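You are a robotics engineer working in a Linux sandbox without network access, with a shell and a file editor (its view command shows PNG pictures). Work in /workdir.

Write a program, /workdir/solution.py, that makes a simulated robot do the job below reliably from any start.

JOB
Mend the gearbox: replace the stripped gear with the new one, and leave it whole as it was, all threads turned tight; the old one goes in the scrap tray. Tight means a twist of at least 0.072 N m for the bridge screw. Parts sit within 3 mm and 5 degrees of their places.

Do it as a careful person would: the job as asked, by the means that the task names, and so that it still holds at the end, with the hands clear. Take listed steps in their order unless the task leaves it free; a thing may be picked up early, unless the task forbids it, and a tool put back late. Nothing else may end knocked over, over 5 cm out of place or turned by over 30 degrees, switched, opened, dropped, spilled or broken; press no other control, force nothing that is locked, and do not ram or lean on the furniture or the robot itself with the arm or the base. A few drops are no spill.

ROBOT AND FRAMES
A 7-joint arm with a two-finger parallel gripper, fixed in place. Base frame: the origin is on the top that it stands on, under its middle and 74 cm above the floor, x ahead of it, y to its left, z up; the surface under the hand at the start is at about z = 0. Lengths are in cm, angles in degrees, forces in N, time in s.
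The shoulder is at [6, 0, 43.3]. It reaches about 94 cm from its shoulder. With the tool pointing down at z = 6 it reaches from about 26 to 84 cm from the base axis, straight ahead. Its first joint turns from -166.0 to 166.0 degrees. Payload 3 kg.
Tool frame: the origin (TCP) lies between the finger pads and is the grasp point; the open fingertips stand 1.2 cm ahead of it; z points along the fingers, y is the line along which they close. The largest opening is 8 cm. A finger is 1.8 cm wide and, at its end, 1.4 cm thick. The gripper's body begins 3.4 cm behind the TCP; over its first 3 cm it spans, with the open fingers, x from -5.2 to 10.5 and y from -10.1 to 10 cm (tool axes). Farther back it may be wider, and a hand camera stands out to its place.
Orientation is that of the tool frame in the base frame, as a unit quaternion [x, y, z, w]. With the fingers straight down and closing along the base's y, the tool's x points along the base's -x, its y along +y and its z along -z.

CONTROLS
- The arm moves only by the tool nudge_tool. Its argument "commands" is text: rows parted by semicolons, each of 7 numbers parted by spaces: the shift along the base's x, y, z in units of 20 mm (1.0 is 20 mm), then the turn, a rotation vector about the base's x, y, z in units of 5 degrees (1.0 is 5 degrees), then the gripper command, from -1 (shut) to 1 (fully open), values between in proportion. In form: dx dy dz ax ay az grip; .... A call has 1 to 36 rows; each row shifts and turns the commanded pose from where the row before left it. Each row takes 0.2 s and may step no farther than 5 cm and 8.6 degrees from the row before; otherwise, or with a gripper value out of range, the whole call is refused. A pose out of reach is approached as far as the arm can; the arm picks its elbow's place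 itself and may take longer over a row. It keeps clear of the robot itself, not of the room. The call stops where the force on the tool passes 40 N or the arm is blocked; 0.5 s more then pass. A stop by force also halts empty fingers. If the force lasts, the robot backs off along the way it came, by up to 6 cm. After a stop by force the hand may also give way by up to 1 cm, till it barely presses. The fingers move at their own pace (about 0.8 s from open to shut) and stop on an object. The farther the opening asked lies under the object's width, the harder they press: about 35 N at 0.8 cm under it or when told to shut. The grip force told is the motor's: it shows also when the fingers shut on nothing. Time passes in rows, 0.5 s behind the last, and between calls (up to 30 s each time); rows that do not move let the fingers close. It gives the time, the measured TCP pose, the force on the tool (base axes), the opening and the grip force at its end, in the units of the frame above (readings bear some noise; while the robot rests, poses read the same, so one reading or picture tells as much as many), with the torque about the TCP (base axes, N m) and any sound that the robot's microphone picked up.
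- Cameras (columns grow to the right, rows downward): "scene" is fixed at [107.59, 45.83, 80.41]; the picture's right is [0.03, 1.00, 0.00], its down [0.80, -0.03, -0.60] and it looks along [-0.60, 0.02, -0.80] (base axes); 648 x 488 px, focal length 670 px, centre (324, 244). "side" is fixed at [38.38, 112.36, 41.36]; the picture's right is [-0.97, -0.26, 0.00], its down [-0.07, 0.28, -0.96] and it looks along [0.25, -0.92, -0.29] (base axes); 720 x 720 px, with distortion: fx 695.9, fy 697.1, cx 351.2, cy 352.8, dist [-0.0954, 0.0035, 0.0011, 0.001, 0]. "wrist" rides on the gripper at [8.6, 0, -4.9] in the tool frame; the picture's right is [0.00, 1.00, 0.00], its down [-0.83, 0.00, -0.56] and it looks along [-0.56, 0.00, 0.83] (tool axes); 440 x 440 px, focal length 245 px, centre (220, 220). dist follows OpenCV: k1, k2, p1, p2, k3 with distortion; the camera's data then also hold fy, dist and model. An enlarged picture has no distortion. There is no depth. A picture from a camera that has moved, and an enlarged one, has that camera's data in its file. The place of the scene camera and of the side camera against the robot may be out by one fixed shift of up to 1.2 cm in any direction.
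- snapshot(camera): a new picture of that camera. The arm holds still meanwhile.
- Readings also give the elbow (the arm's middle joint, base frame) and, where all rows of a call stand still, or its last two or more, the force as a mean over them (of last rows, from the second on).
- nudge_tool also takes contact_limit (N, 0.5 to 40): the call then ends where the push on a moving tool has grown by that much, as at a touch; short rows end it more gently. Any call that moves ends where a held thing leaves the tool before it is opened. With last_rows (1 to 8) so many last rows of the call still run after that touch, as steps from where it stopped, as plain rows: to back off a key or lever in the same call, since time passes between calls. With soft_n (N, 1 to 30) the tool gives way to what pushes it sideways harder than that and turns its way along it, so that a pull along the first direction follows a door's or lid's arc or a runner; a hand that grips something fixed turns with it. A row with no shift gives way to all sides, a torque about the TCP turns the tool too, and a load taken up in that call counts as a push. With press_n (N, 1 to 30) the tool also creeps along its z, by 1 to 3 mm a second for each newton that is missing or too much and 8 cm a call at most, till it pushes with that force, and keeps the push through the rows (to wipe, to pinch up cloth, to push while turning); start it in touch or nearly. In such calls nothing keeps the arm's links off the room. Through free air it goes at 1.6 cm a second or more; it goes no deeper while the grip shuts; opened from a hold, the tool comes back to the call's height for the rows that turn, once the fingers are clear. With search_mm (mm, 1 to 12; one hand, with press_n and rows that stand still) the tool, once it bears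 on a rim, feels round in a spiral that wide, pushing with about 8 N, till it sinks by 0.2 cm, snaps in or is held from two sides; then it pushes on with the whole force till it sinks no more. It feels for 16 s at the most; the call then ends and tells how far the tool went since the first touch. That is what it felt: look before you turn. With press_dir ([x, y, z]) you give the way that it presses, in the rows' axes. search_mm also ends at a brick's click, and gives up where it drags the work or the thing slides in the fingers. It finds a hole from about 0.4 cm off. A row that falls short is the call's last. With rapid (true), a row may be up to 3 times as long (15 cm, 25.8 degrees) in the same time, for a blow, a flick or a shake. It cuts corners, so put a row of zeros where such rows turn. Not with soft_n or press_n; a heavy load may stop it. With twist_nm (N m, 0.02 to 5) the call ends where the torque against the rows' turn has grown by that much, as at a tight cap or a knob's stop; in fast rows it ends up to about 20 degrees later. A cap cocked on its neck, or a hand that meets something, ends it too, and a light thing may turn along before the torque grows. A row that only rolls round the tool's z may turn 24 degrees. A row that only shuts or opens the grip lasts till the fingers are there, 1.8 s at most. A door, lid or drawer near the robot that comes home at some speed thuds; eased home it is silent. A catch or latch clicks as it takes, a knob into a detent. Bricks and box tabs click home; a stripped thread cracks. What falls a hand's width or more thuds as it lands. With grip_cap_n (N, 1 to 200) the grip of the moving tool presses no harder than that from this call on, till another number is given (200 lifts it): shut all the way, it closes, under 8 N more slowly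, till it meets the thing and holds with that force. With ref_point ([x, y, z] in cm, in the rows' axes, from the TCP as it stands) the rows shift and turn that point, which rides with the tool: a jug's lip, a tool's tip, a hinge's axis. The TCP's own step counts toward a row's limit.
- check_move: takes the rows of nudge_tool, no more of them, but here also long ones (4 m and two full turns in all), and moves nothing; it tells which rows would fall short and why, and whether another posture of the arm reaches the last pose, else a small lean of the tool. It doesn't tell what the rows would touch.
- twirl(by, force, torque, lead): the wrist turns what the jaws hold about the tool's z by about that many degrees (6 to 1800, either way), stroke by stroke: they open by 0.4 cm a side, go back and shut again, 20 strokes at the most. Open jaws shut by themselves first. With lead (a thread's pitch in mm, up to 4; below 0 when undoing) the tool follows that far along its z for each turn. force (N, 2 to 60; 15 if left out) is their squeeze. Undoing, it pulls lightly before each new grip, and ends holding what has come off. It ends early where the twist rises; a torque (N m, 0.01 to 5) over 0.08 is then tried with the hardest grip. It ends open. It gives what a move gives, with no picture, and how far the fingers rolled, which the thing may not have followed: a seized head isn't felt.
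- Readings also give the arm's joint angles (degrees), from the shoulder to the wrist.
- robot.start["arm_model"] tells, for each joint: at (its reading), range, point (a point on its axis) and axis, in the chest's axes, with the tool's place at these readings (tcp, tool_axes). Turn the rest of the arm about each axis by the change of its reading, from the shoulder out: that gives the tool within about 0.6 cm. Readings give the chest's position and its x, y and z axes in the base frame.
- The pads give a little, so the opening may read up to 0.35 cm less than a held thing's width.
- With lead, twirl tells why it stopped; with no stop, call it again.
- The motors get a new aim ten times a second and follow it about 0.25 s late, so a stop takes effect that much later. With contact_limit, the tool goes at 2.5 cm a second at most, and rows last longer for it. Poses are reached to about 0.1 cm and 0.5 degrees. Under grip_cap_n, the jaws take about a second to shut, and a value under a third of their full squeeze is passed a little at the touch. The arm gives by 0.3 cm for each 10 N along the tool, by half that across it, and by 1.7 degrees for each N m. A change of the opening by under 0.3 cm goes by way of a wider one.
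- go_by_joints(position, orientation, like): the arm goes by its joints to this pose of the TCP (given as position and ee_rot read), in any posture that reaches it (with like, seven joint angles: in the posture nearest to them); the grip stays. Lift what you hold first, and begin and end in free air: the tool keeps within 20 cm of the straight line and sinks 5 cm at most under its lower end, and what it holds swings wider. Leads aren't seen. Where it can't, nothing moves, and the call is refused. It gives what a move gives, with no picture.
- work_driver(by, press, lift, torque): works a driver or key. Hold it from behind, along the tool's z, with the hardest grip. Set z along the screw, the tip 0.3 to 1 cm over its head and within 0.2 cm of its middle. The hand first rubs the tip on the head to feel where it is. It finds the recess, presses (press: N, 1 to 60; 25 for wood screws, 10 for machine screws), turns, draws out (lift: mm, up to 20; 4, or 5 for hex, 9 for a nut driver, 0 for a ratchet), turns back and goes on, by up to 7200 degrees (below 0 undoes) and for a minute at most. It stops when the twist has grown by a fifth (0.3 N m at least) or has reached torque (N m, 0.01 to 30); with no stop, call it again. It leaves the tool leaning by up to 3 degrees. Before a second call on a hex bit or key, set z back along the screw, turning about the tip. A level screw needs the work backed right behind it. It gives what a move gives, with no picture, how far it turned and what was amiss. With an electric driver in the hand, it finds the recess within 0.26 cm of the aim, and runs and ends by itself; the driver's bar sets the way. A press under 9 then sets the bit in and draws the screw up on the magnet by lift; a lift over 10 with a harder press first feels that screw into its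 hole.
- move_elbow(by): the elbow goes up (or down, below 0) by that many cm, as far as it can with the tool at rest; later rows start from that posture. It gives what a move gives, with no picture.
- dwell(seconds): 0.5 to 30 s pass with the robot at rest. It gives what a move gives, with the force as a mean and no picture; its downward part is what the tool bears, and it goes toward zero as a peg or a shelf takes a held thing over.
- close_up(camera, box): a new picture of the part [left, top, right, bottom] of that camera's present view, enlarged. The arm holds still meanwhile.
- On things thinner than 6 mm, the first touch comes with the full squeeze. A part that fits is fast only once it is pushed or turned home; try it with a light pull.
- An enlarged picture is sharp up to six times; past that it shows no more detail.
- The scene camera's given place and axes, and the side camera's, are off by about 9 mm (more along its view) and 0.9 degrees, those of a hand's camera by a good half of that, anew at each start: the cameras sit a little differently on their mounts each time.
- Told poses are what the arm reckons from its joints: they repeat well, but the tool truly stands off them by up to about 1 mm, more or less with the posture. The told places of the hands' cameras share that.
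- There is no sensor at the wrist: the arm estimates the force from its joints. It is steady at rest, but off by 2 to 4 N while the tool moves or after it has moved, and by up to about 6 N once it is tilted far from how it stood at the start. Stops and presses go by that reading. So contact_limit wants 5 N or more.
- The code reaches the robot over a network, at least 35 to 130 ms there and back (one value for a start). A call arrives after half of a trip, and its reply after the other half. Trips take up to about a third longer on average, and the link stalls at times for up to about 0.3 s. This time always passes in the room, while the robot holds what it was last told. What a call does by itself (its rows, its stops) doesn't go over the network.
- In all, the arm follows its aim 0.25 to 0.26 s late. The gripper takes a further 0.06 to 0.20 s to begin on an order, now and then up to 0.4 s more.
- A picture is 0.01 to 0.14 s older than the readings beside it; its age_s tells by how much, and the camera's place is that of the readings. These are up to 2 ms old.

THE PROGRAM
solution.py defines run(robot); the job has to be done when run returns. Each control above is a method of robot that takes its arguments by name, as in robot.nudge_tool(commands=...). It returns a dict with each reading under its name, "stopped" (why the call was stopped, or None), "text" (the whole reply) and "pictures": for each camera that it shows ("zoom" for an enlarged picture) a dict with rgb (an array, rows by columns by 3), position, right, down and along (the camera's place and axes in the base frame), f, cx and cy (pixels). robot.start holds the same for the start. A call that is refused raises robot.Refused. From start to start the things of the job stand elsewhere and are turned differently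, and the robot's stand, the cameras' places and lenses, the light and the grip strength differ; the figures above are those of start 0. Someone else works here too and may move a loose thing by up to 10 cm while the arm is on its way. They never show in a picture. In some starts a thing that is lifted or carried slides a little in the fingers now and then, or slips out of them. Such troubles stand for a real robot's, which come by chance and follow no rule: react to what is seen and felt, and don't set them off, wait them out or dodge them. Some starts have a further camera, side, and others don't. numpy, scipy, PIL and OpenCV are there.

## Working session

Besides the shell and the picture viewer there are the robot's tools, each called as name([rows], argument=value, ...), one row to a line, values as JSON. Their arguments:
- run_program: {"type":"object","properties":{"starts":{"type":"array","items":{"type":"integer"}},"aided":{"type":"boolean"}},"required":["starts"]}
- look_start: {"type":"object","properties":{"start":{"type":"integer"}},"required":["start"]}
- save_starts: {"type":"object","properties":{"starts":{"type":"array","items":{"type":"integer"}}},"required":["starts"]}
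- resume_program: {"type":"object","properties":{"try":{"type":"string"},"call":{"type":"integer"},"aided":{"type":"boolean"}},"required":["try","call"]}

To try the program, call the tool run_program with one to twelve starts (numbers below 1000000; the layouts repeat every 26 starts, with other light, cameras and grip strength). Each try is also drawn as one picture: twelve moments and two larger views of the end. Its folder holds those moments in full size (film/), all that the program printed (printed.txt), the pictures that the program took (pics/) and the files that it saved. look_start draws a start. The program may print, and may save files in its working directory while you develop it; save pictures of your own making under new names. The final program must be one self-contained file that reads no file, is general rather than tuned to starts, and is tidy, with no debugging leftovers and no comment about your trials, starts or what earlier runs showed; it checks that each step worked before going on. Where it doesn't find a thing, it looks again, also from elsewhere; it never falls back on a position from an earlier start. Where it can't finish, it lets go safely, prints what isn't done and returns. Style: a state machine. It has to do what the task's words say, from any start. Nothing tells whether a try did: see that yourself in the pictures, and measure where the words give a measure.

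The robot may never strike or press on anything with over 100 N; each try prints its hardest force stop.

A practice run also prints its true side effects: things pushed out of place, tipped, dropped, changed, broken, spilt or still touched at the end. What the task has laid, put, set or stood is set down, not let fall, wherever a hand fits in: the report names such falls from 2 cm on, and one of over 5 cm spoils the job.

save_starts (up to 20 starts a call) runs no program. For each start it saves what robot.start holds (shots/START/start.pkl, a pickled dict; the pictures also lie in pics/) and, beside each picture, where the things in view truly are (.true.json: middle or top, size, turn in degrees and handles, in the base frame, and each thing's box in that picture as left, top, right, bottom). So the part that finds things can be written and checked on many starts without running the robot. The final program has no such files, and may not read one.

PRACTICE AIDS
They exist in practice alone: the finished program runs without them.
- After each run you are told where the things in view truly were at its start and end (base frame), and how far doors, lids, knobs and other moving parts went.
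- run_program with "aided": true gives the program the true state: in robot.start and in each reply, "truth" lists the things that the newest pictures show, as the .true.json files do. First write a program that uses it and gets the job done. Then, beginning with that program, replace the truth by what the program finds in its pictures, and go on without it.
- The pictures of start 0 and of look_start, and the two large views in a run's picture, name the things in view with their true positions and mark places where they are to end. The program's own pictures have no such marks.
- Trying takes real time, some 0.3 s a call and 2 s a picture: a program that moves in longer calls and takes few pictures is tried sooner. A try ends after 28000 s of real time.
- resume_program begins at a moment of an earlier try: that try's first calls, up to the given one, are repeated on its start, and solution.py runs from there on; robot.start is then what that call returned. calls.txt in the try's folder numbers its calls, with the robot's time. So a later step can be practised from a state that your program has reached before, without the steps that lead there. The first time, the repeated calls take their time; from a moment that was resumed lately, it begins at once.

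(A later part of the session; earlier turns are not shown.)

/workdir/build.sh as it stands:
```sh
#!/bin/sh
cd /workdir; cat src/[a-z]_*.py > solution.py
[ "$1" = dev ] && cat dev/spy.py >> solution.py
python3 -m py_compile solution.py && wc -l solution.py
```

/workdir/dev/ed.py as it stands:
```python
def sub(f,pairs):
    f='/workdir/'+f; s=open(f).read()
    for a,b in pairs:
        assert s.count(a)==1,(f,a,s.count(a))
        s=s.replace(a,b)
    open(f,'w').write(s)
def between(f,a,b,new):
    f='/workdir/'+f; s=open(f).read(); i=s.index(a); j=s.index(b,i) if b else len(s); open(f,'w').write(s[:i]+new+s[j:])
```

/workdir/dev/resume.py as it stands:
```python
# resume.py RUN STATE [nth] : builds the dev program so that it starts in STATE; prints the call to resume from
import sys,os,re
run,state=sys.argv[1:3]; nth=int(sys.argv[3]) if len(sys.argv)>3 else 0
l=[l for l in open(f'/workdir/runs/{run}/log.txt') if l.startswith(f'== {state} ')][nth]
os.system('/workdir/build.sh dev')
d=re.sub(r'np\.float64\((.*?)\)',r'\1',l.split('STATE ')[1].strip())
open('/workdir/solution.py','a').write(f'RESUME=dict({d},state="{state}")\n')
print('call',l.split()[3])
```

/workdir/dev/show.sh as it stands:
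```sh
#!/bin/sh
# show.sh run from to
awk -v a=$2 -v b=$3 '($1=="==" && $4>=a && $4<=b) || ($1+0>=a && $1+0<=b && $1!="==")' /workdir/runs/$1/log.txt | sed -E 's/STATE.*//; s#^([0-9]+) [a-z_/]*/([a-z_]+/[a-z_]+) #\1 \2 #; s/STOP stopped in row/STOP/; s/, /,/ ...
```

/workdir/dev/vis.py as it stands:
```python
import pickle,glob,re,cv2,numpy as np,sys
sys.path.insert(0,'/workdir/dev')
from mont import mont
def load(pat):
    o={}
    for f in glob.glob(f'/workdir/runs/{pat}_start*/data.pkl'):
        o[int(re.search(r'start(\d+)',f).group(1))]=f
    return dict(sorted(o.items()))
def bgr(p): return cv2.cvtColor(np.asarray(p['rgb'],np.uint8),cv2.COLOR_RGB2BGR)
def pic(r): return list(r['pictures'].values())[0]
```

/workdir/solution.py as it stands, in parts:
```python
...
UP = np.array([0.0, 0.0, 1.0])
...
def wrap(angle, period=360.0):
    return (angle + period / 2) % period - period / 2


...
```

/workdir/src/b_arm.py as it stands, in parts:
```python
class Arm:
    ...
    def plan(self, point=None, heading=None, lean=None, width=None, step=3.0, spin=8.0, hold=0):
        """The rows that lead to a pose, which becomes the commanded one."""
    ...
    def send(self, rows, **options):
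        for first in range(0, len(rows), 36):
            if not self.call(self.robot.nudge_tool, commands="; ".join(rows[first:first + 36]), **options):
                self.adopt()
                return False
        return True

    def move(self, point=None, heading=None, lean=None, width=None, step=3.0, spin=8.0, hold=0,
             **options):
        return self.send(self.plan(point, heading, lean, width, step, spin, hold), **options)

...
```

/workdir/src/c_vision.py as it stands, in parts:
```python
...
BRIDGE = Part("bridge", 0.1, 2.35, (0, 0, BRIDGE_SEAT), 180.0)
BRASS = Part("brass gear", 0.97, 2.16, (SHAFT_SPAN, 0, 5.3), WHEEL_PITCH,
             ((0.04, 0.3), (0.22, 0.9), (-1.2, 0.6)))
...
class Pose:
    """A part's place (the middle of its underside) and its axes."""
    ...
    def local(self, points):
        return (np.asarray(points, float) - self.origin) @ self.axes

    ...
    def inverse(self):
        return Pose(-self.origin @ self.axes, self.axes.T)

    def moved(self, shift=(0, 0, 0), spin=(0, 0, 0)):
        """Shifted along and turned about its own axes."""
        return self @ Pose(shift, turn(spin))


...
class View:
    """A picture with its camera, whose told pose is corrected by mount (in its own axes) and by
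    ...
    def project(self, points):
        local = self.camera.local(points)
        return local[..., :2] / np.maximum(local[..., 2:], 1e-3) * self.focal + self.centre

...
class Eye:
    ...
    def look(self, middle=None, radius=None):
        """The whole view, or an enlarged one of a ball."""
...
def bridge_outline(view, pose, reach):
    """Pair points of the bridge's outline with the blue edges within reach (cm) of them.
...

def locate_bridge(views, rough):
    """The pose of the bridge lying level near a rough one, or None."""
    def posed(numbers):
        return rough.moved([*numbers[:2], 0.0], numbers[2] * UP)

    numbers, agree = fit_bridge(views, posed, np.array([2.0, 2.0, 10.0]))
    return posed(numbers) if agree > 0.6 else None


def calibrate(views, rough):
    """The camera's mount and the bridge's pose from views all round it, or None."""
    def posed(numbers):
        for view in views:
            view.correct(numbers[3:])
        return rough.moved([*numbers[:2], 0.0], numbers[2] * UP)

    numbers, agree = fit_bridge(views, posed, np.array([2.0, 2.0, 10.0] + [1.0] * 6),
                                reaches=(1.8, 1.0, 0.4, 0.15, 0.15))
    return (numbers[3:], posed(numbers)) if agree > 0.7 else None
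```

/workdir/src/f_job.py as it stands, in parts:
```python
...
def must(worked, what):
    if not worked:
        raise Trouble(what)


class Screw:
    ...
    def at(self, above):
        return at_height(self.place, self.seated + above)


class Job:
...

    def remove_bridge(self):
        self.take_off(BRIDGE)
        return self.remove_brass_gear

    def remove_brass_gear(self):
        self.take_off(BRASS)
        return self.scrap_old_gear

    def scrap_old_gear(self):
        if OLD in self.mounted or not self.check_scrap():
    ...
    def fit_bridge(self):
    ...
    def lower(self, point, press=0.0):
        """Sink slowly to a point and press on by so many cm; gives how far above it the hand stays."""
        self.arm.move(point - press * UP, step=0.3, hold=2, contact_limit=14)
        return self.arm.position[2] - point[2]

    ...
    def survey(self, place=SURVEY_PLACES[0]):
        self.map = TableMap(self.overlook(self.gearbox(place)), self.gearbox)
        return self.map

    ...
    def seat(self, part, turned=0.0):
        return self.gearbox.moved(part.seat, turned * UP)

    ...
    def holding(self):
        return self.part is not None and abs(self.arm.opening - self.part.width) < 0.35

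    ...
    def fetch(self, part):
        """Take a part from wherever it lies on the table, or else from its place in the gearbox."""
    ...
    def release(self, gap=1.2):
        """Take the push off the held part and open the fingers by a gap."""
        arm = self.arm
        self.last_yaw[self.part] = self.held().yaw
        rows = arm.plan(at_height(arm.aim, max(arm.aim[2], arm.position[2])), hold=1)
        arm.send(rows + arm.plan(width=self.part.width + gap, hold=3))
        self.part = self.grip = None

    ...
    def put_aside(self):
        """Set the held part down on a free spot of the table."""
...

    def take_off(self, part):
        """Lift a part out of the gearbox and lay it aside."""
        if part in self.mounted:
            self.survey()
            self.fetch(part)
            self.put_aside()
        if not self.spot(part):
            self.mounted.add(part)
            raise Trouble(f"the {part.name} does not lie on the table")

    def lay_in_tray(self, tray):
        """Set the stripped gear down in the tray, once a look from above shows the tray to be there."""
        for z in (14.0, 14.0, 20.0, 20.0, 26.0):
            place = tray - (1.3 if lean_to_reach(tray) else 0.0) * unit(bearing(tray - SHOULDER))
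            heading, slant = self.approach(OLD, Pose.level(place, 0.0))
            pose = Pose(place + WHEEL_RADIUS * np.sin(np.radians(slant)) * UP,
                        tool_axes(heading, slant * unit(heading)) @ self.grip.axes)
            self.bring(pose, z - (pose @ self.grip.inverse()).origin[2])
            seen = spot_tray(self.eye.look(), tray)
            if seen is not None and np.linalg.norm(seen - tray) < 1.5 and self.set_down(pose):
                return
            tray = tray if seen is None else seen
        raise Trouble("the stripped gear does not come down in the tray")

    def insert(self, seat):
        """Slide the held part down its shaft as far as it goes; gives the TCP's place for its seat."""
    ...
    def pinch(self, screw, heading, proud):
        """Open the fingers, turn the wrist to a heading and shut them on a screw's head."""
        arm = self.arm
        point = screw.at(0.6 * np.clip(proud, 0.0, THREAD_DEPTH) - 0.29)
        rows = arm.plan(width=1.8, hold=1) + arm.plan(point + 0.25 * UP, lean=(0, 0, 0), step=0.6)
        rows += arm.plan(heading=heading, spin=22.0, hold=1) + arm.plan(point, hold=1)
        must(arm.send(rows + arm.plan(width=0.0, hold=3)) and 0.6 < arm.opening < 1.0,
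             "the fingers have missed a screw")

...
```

View /workdir/dev/o.png

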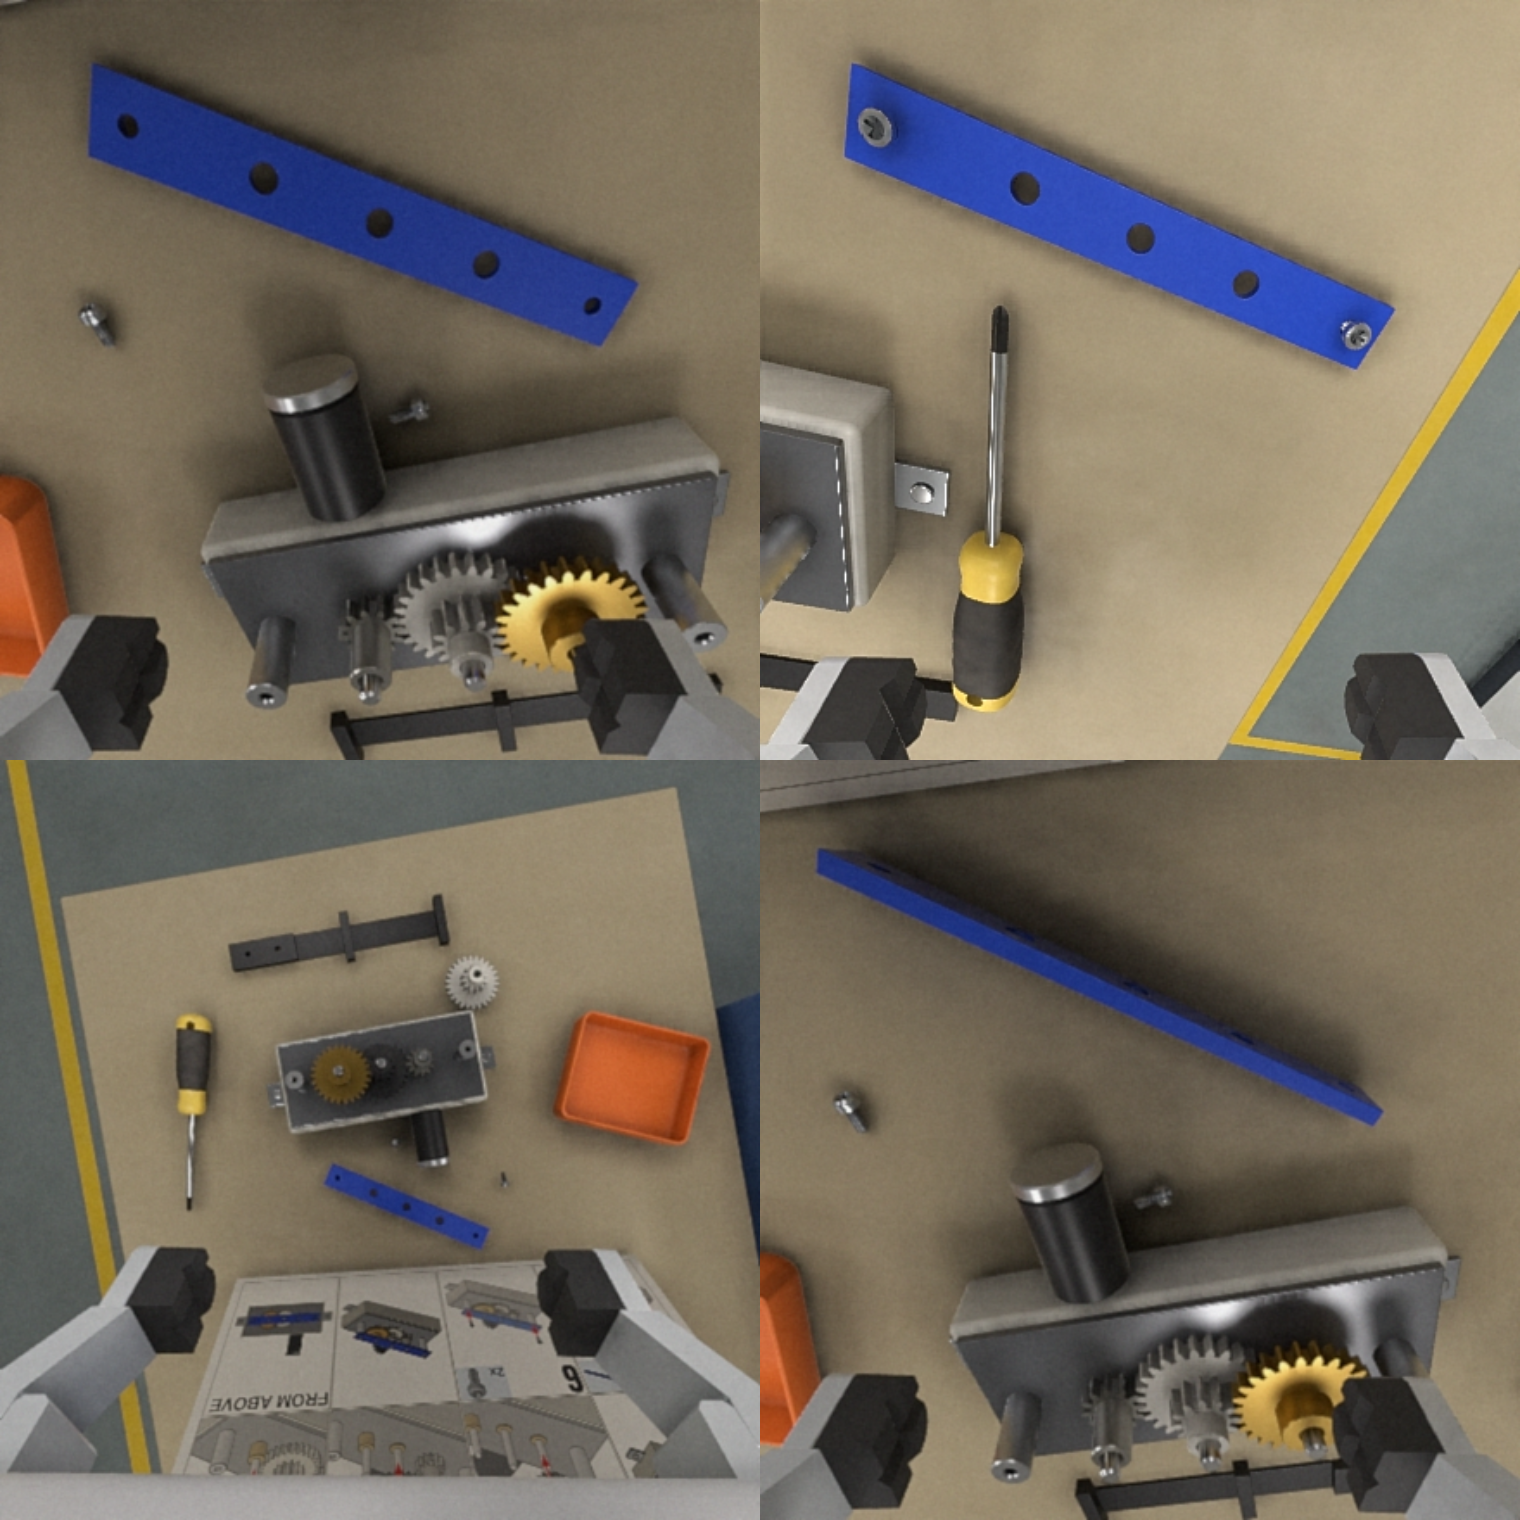

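```bash
cd /workdir && python3 - <<'E'
import sys; sys.path.insert(0,'dev')
from ed import *
sub('src/f_job.py',[
("""    def remove_bridge(self):
        self.take_off(BRIDGE)
        return self.remove_brass_gear
""","""    def remove_bridge(self):
        if BRIDGE in self.mounted:
            self.survey()
            self.fetch(BRIDGE)
            if not self.bridge_is_free():
                return self.loosen_screws
        self.lay_aside(BRIDGE)
        return self.remove_brass_gear
"""),
("""        self.take_off(BRASS)
""","""        if BRASS in self.mounted:
            self.survey()
            self.fetch(BRASS)
        self.lay_aside(BRASS)
"""),
("""    def take_off(self, part):
        \"\"\"Lift a part out of the gearbox and lay it aside.\"\"\"
        if part in self.mounted:
            self.survey()
            self.fetch(part)
            self.put_aside()
""","""    def lay_aside(self, part):
        \"\"\"See to it that a part from the gearbox lies on the table.\"\"\"
        if self.part:
            self.put_aside()
"""),
("""    def lay_in_tray(self, tray):""","""    def bridge_in_hand(self):
        \"\"\"The pose of the held bridge as the camera sees it: it may have slid or tipped.\"\"\"
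        must(self.holding(), "the hand is empty")
        held = self.held()

        def posed(numbers):
            return held.moved([numbers[0], 0.0, numbers[1]], [0.0, numbers[2], 0.0])

        numbers, agree = fit_bridge([self.eye.look()], posed, np.array([0.5, 0.5, 10.0]))
        print('in hand',numbers.round(2),round(agree,2))
        return posed(numbers) if agree > 0.3 else held

    def bridge_is_free(self):
        \"\"\"Whether both ends of the lifted bridge have come up.  If a screw has caught its thread
        again and holds one down, the bridge is put back.\"\"\"
        bridge = self.bridge_in_hand()
        if bridge.tilt < 2.0:
            return True
        low_end = min(self.screws, key=lambda screw: -bridge.local(screw.at(0.0))[2])
        low_end.free = False
        self.lower((self.seat(BRIDGE) @ self.grip.inverse()).origin)
        self.release()
        self.mounted.add(BRIDGE)
        return False

    def lay_in_tray(self, tray):"""),
("""        must(arm.send(rows + arm.plan(width=0.0, hold=3)) and 0.6 < arm.opening < 1.0,
             "the fingers have missed a screw")""","""        if not arm.send(rows + arm.plan(width=0.0, hold=3)):
            arm.move(hold=3)
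        must(0.6 < arm.opening < 1.0, "the fingers have missed a screw")"""),
])
E
python3 dev/resume.py 042_start116 remove_bridge
```

```text
1256 solution.py
call 92
```

resume_program(try="042_start116", call=92, aided=true)

```text
start 116: the program ran to its end; ended at 382 s after 53 calls; force stops 1, the hardest at 40 N; side effects: none; picture: runs/043_start116/film.png
truly, at the start (base frame, cm): steel pinion middle [56.4, 48.2, 5.8], turned 135.0 degrees; new gear middle [56.6, 59.1, 1.6], turned -32.0 degrees; brass gear middle [51.1, 53.6, 6.3], turned 135.0 degrees; bridge plate middle [53.7, 50.9, 7.7], turned 135.0 degrees; bridge screw middle [59.3, 45.3, 7.6], turned 135.0 degrees; bridge screw middle [48.2, 56.5, 7.6], turned 135.0 degrees; stripped gear middle [53.6, 50.8, 5.8], turned 135.0 degrees; scrap top [70.4, 38.2, 0.4], turned 70.0 degrees; leaflet middle [31.4, 25.5, 13.3], turned 138.0 degrees; scrap tray middle [70.4, 38.2, 1.4], turned 70.0 degrees
truly, at the end (base frame, cm): steel pinion middle [56.4, 48.2, 5.8], turned 135.0 degrees; new gear middle [56.6, 59.1, 1.6], turned -32.0 degrees; brass gear middle [51.1, 53.6, 6.3], turned 135.0 degrees; bridge plate middle [49.4, 48.9, 5.9], turned 100.0 degrees; bridge screw middle [50.8, 41.3, 4.0], turned 92.0 degrees; bridge screw middle [48.2, 56.5, 8.1], turned 115.0 degrees; stripped gear middle [53.6, 50.8, 5.8], turned 135.0 degrees; scrap top [70.4, 38.2, 0.4], turned 70.0 degrees; cross screwdriver middle [46.6, 68.4, 1.5], turned -132.0 degrees; scrap tray middle [70.4, 38.2, 1.4], turned 70.0 degrees; leaflet middle [31.4, 25.5, 13.3], turned 138.0 degrees
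in hand [ 0.09 -0.3   1.73] 0.71
remove_bridge: the bridge has slipped out
remove_bridge: the bridge does not lie on the table
remove_bridge: the fingers have missed the bridge
remove_bridge: the fingers have missed the bridge
remove_bridge: the fingers have missed the bridge
Not done: scrapping the stripped gear, fitting the new gear, tightening the screws
t 382.3 calls 51
```

```bash
cd /workdir; dev/show.sh 043_start116 0 36 220
```

```text
== remove_bridge call 0 t 0 
1 survey/overlook t296 p[7.94,0.08,34.03] h58 e65 j-16,34 o7.96 F[0,2,-2]
2 overlook/swing t299 p[-0.42,10.37,35.99] h47 e74 j-5,5 o7.96 F[0,0,0]
3 overlook/look close_up
4 travel/swing t302 p[-0.04,0.03,25.97] h-45 e64 j-2,37 o7.96 F[0,2,0]
5 pick/travel t304 p[0.01,-0.05,10.82] h-45 e56 j-2,53 o3.96 F[-1,0,0]
6 travel/settle t305 p[0.01,-0.0,10.69] h-45 e56 j-2,53 o3.96 F[-1,1,-1]
7 pick/lower t307 p[0.01,-0.02,8.72] h-45 e54 j-2,55 o3.96 F[0,2,0]
8 pick/grasp t309 p[0.01,-0.02,8.72] h-45 e54 j-2,55 o2.33 F[0,3,0]
9 fetch/pick t310 p[0.08,0.02,9.65] h-45 e55 j-2,54 o2.33 F[1,1,-5] |bridge [0.1,0.0,8.6] y135 t3 in[0.0,0.01,1.05] |screw0 [-7.8,-0.0,9.0] y132 t3
10 bridge_in_hand/look close_up
11 bring/travel t312 p[4.5,4.73,10.65] h-35 e59 j-4,46 o0.0 F[0,2,-1] STOP 5: the held thing left the tool; the commanded pose is  |bridge [1.6,4.4,5.9] y100 t15 in[2.9,0.27,4.75] |screw0 [-4.8,8.8,4.0] y92 t31 |screw1 [
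12 free_hand/release t314 p[4.35,4.72,10.69] h-35 e59 j-4,46 o3.59 F[1,2,-1]
13 free_hand t316 p[4.33,4.78,13.03] h-35 e61 j-4,44 o4.4 F[-1,2,-1]
== remove_bridge call 13 t 316.3 
14 survey/overlook t318 p[4.3,4.77,34.09] h-35 e69 j-6,23 o7.99 F[0,2,-2]
15 overlook/swing t321 p[-0.37,10.45,36.02] h47 e74 j-8,5 o7.99 F[-1,0,0]
16 overlook/look close_up
17 survey/overlook t322 p[-0.37,10.45,36.0] h47 e74 j-8,5 o7.99 F[-1,1,-1]
18 overlook/swing t323 p[-14.21,4.24,36.01] h35 e72 j-13,15 o7.99 F[1,1,-2]
19 overlook/look close_up
20 survey/overlook t324 p[-14.21,4.23,36.0] h35 e72 j-13,15 o7.99 F[1,0,-2]
21 overlook/swing t326 p[13.4,4.1,36.0] h58 e71 j-10,17 o7.99 F[0,2,0]
22 overlook/look close_up
23 free_hand t328 p[13.53,4.07,36.02] h58 e71 j-10,17 o7.99 F[0,1,0]
== remove_bridge call 23 t 328.5 
24 survey/overlook t329 p[13.52,4.07,36.01] h58 e71 j-10,17 o7.99 F[1,1,-1]
25 overlook/swing t330 p[-0.37,10.4,36.01] h47 e74 j-3,5 o7.99 F[0,0,0]
26 overlook/look close_up
27 travel/swing t334 p[-0.02,0.01,25.95] h-46 e64 j-1,37 o7.99 F[0,1,0]
28 pick/travel t336 p[0.01,0.0,10.83] h-45 e56 j-2,53 o4.0 F[1,2,0]
29 travel/settle t336 p[0.03,0.03,10.77] h-46 e56 j-2,53 o4.0 F[0,2,0]
30 pick/lower t339 p[-0.02,-0.02,8.7] h-46 e54 j-2,55 o4.0 F[0,3,1]
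31 pick/grasp t341 p[-0.01,-0.06,8.69] h-46 e54 j-2,55 o0.78 F[0,4,1]
32 pick/grasp t343 p[-0.02,-0.0,8.7] h-46 e54 j-2,55 o4.0 F[1,3,-1]
33 free_hand t345 p[0.04,0.03,12.89] h-46 e57 j-2,50 o4.77 F[-1,2,-2]
== remove_bridge call 33 t 344.9 
34 survey/overlook t347 p[0.01,-0.04,34.0] h-46 e66 j-3,31 o7.99 F[-1,2,-2]
35 overlook/swing t350 p[-0.41,10.39,35.98] h47 e74 j-6,5 o7.99 F[-1,2,0]
36 overlook/look close_up
```

```bash
cd /workdir && cat dev/lib.py | head -30; cat > dev/t13.py <<'E'
import pickle,sys,numpy as np,cv2
sys.path.insert(0,'/workdir'); from solution import *
a=pickle.load(open('runs/043_start116/pics.pkl','rb'))[10]
v=View(a['pic'],a['mount'],a['shift']); held=Pose(*a['tool'])@Pose(*a['grip'])
def posed(n): return held.moved([n[0],0,n[1]],[0,n[2],0])
n,ag=fit_bridge([v],posed,np.array([.5,.5,10.])); print(n,ag)
im=cv2.resize(np.asarray(a['pic']['rgb']),(1100,1100))
pts,edges,_,_=bridge_outline(v,posed(n),0.15)
for p in v.project(posed(n)(pts)): cv2.circle(im,tuple(((p+.5)*2.5).astype(int)),2,(255,0,0),-1)
for p in edges: cv2.circle(im,tuple(((p+.5)*2.5).astype(int)),2,(0,255,0),-1)
cv2.imwrite('dev/o.png',im[...,::-1])
E
python3 dev/t13.py
```

```text
import sys,glob; sys.path.insert(0,'/workdir/dev')
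from vis import *
for f in sorted(glob.glob('/workdir/src/[a-e]_*.py')): exec(compile(open(f).read(),f,'exec'))
def data():
    L={**load('027'),**load('028'),**load('029')}
    for s,f in L.items(): yield s,pickle.load(open(f,'rb'))
def truth(r): return {t['name']:t for t in r['truth']}
def exactB(D):
    t=truth(D['start'])['bridge plate']; u=unit(t['yaw']); v=unit(t['yaw']-90); c=np.array(t['centre'])
    return Pose.level(round(c@u)*u+round(c@v)*v+7.4*UP,t['yaw'])

def alltruth(D):
    T={}
    for k in ('scene','survey','start'): T.update(truth(D[k]))
    return T
M=pickle.load(open('/workdir/dev/mounts.pkl','rb'))
def box(D):
    B=exactB(D); return Pose.level(at_height(B.origin,0),B.yaw)
def trayc(T):
    t=T.get('scrap tray') or T.get('scrap'); return at_height(t.get('centre') or t.get('top'),0),t['yaw']
[ 0.09280362 -0.2993248   1.72956395] 0.712962962962963
```

View /workdir/dev/o.png

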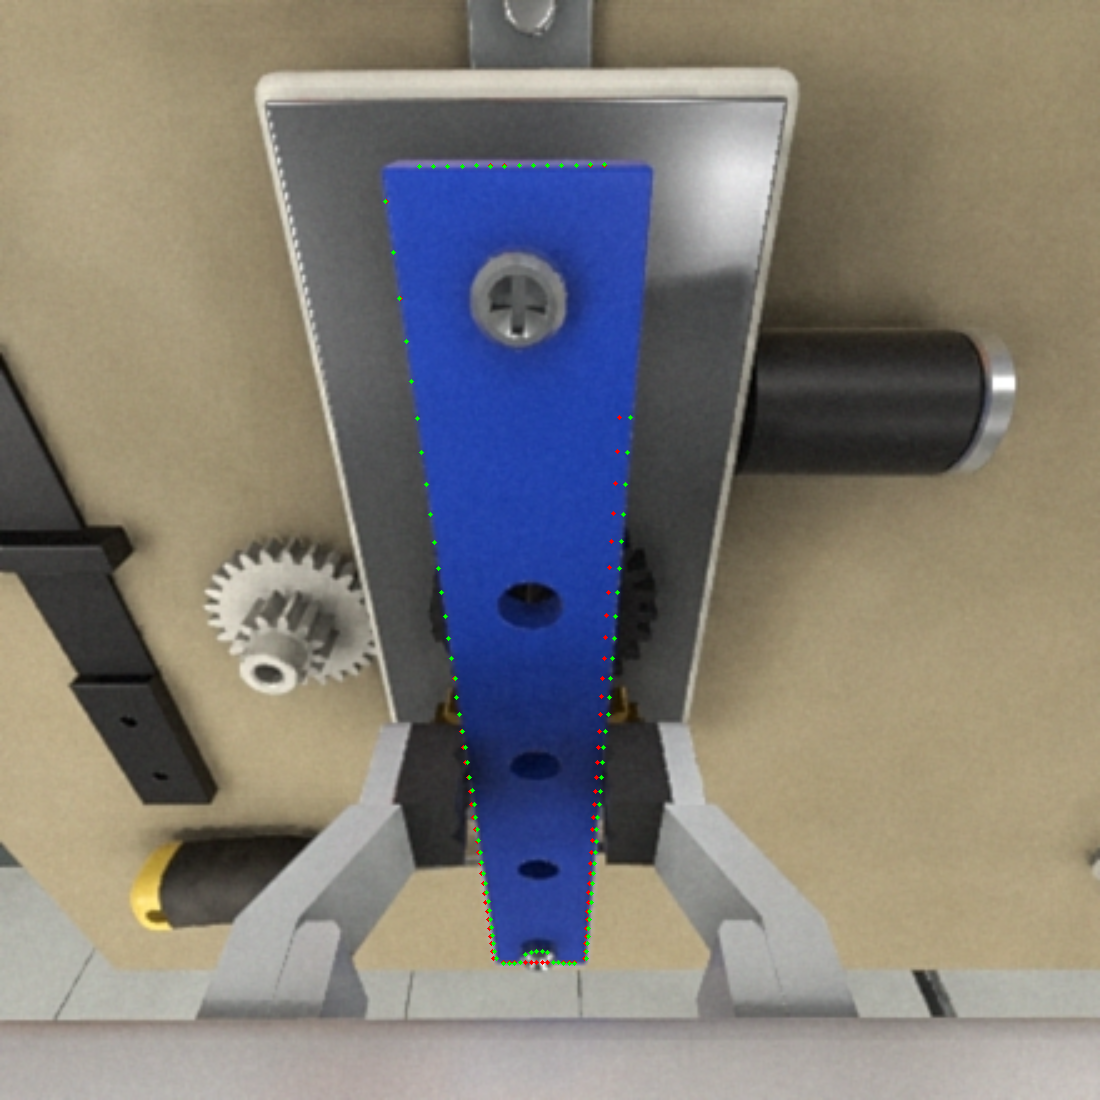

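```bash
cd /workdir && python3 - <<'E'
import sys; sys.path.insert(0,'dev')
from ed import *
between('src/c_vision.py','def locate_bridge(','def calibrate','''def locate_bridge(views, rough, spreads=(2.0, 2.0, 0.001, 0.001, 0.001, 10.0)):
    """The bridge's pose within about these shifts and turns of a rough one, or None."""
    def posed(numbers):
        return rough.moved(numbers[:3], numbers[3:])

    numbers, agree = fit_bridge(views, posed, np.array(spreads))
    return posed(numbers) if agree > 0.6 else None


''')
between('src/f_job.py','        held = self.held()\n\n        def posed','    def bridge_is_free','''        seen = locate_bridge([self.eye.look()], self.held(), (0.5, 0.2, 0.5, 0.2, 10.0, 1.0))
        if seen: print('in hand',self.held().local(seen.origin).round(2),round(seen.tilt,1),round(wrap(seen.yaw-self.held().yaw),1))
        return seen or self.held()

''')
sub('src/f_job.py',[("low_end = min(self.screws, key=lambda screw: -bridge.local(screw.at(0.0))[2])","low_end = max(self.screws, key=lambda screw: bridge.local(screw.at(0.0))[2])"),
("        bridge = self.bridge_in_hand()\n        if bridge.tilt < 2.0:","        self.arm.move(self.arm.aim + 0.4 * UP, step=0.2, contact_limit=14)\n        bridge = self.bridge_in_hand()\n        if bridge.tilt < 2.5:")])
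E
./build.sh; sed -i 's/^def posed.*/def posed(n): return held.moved(n[:3],n[3:])/; s/np.array(\[.5,.5,10.\])/np.array([.5,.2,.5,.2,10.,1])/' dev/t13.py; python3 dev/t13.py; python3 dev/resume.py 042_start116 remove_bridge; echo "Job.remove_brass_gear=lambda self: None" >> solution.py
```

```text
1176 solution.py
[ 0.06631901  0.07947252 -0.05953845  0.00634299  3.20293004 -0.16086178] 0.9537037037037037
1252 solution.py
call 92
```

resume_program(try="042_start116", call=92, aided=true)

```text
start 116: the program ran to its end; ended at 326 s after 19 calls; force stops 0; side effects: none; picture: runs/044_start116/film.png
truly, at the start (base frame, cm): steel pinion middle [56.4, 48.2, 5.8], turned 135.0 degrees; new gear middle [56.6, 59.1, 1.6], turned -32.0 degrees; brass gear middle [51.1, 53.6, 6.3], turned 135.0 degrees; bridge plate middle [53.7, 50.9, 7.7], turned 135.0 degrees; bridge screw middle [59.3, 45.3, 7.6], turned 135.0 degrees; bridge screw middle [48.2, 56.5, 7.6], turned 135.0 degrees; stripped gear middle [53.6, 50.8, 5.8], turned 135.0 degrees; scrap top [70.4, 38.2, 0.4], turned 70.0 degrees; leaflet middle [31.4, 25.5, 13.3], turned 138.0 degrees; scrap tray middle [70.4, 38.2, 1.4], turned 70.0 degrees
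truly, at the end (base frame, cm): steel pinion middle [56.4, 48.2, 5.8], turned 135.0 degrees; new gear middle [56.6, 59.1, 1.6], turned -32.0 degrees; brass gear middle [51.1, 53.6, 6.3], turned 135.0 degrees; bridge plate middle [38.2, 55.6, 0.3], turned 132.0 degrees; bridge screw middle [43.6, 49.7, 0.8], turned 129.0 degrees; stripped gear middle [53.6, 50.8, 5.8], turned 135.0 degrees; scrap top [70.4, 38.2, 0.4], turned 70.0 degrees; leaflet middle [31.4, 25.5, 13.3], turned 138.0 degrees; scrap tray middle [70.4, 38.2, 1.4], turned 70.0 degrees; cross screwdriver middle [46.6, 68.4, 1.5], turned -132.0 degrees
in hand [0.05 0.05 0.  ] 2.1 -0.1
t 326.1 calls 17
```

```bash
cd /workdir; dev/show.sh 044_start116 8 46 220 | grep -v overlook
```

```text
8 pick/grasp t309 p[-0.03,-0.0,8.67] h-45 e54 j-2,56 o2.33 F[0,3,0] |bridge [-0.0,-0.0,7.8] y135 t0
9 fetch/pick t310 p[-0.1,-0.02,9.73] h-45 e55 j-2,54 o2.33 F[-1,2,-2] |bridge [-0.1,0.0,8.8] y135 t2 in[-0.03,0.04,0.93] |screw0 [-8.0,-0.0,9.0] y132 t2 |screw1 [7.8,0.0,8.4] y129 t2
10 remove_bridge/bridge_is_free t312 p[-0.09,0.01,10.13] h-45 e55 j-2,54 o2.33 F[0,1,-2] |bridge [-0.0,-0.0,9.2] y135 t2 in[-0.09,-0.06,0.93] |screw0 [-7.9,-0.1,9.4] y132 t2 |screw1 [7.8,0.0,8.9] y129 t2
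11 bridge_in_hand/look close_up
12 bring/travel t315 p[14.17,7.73,3.25] h-48 e54 j-2,56 o2.33 F[-1,1,0] |bridge [14.2,7.7,2.3] y132 t2 in[-0.07,-0.06,0.95] |screw1 [6.3,8.1,2.5] y129 t2
13 set_down/lower t318 p[14.19,7.74,1.22] h-48 e53 j-2,58 o2.33 F[1,3,1] |bridge [14.2,7.7,0.3] y132 t0 in[-0.05,-0.07,0.92] |screw1 [6.2,8.0,0.8] y129 t0 |screw1b [22.0,7.4,0.8] y126 t0
14 set_down/release t320 p[14.22,7.77,1.24] h-48 e53 j-2,58 o3.55 F[-1,0,0]
== remove_brass_gear call 17 t 326.1 
```

```bash
cd /workdir && python3 - <<'E'
import pickle,numpy as np,cv2,glob
ims=[]
for f in sorted(glob.glob('runs/039*/pics.pkl')+glob.glob('runs/042*/pics.pkl')):
    a=pickle.load(open(f,'rb'))
    k=[k for k,v in a.items() if 'survey' in v['who'] and 'remove_br' in v['who']]
    im=cv2.resize(np.asarray(a[k[min(2,len(k)-1)]]['pic']['rgb'])[:330],(320,240)); cv2.putText(im,f.split('/')[1][9:],(4,16),0,.6,(255,255,0),2); ims.append(im)
cv2.imwrite('dev/o.png',np.vstack([np.hstack(ims[i:i+5]) for i in range(0,20,5)])[...,::-1])
E
```

```text
(no output)
```

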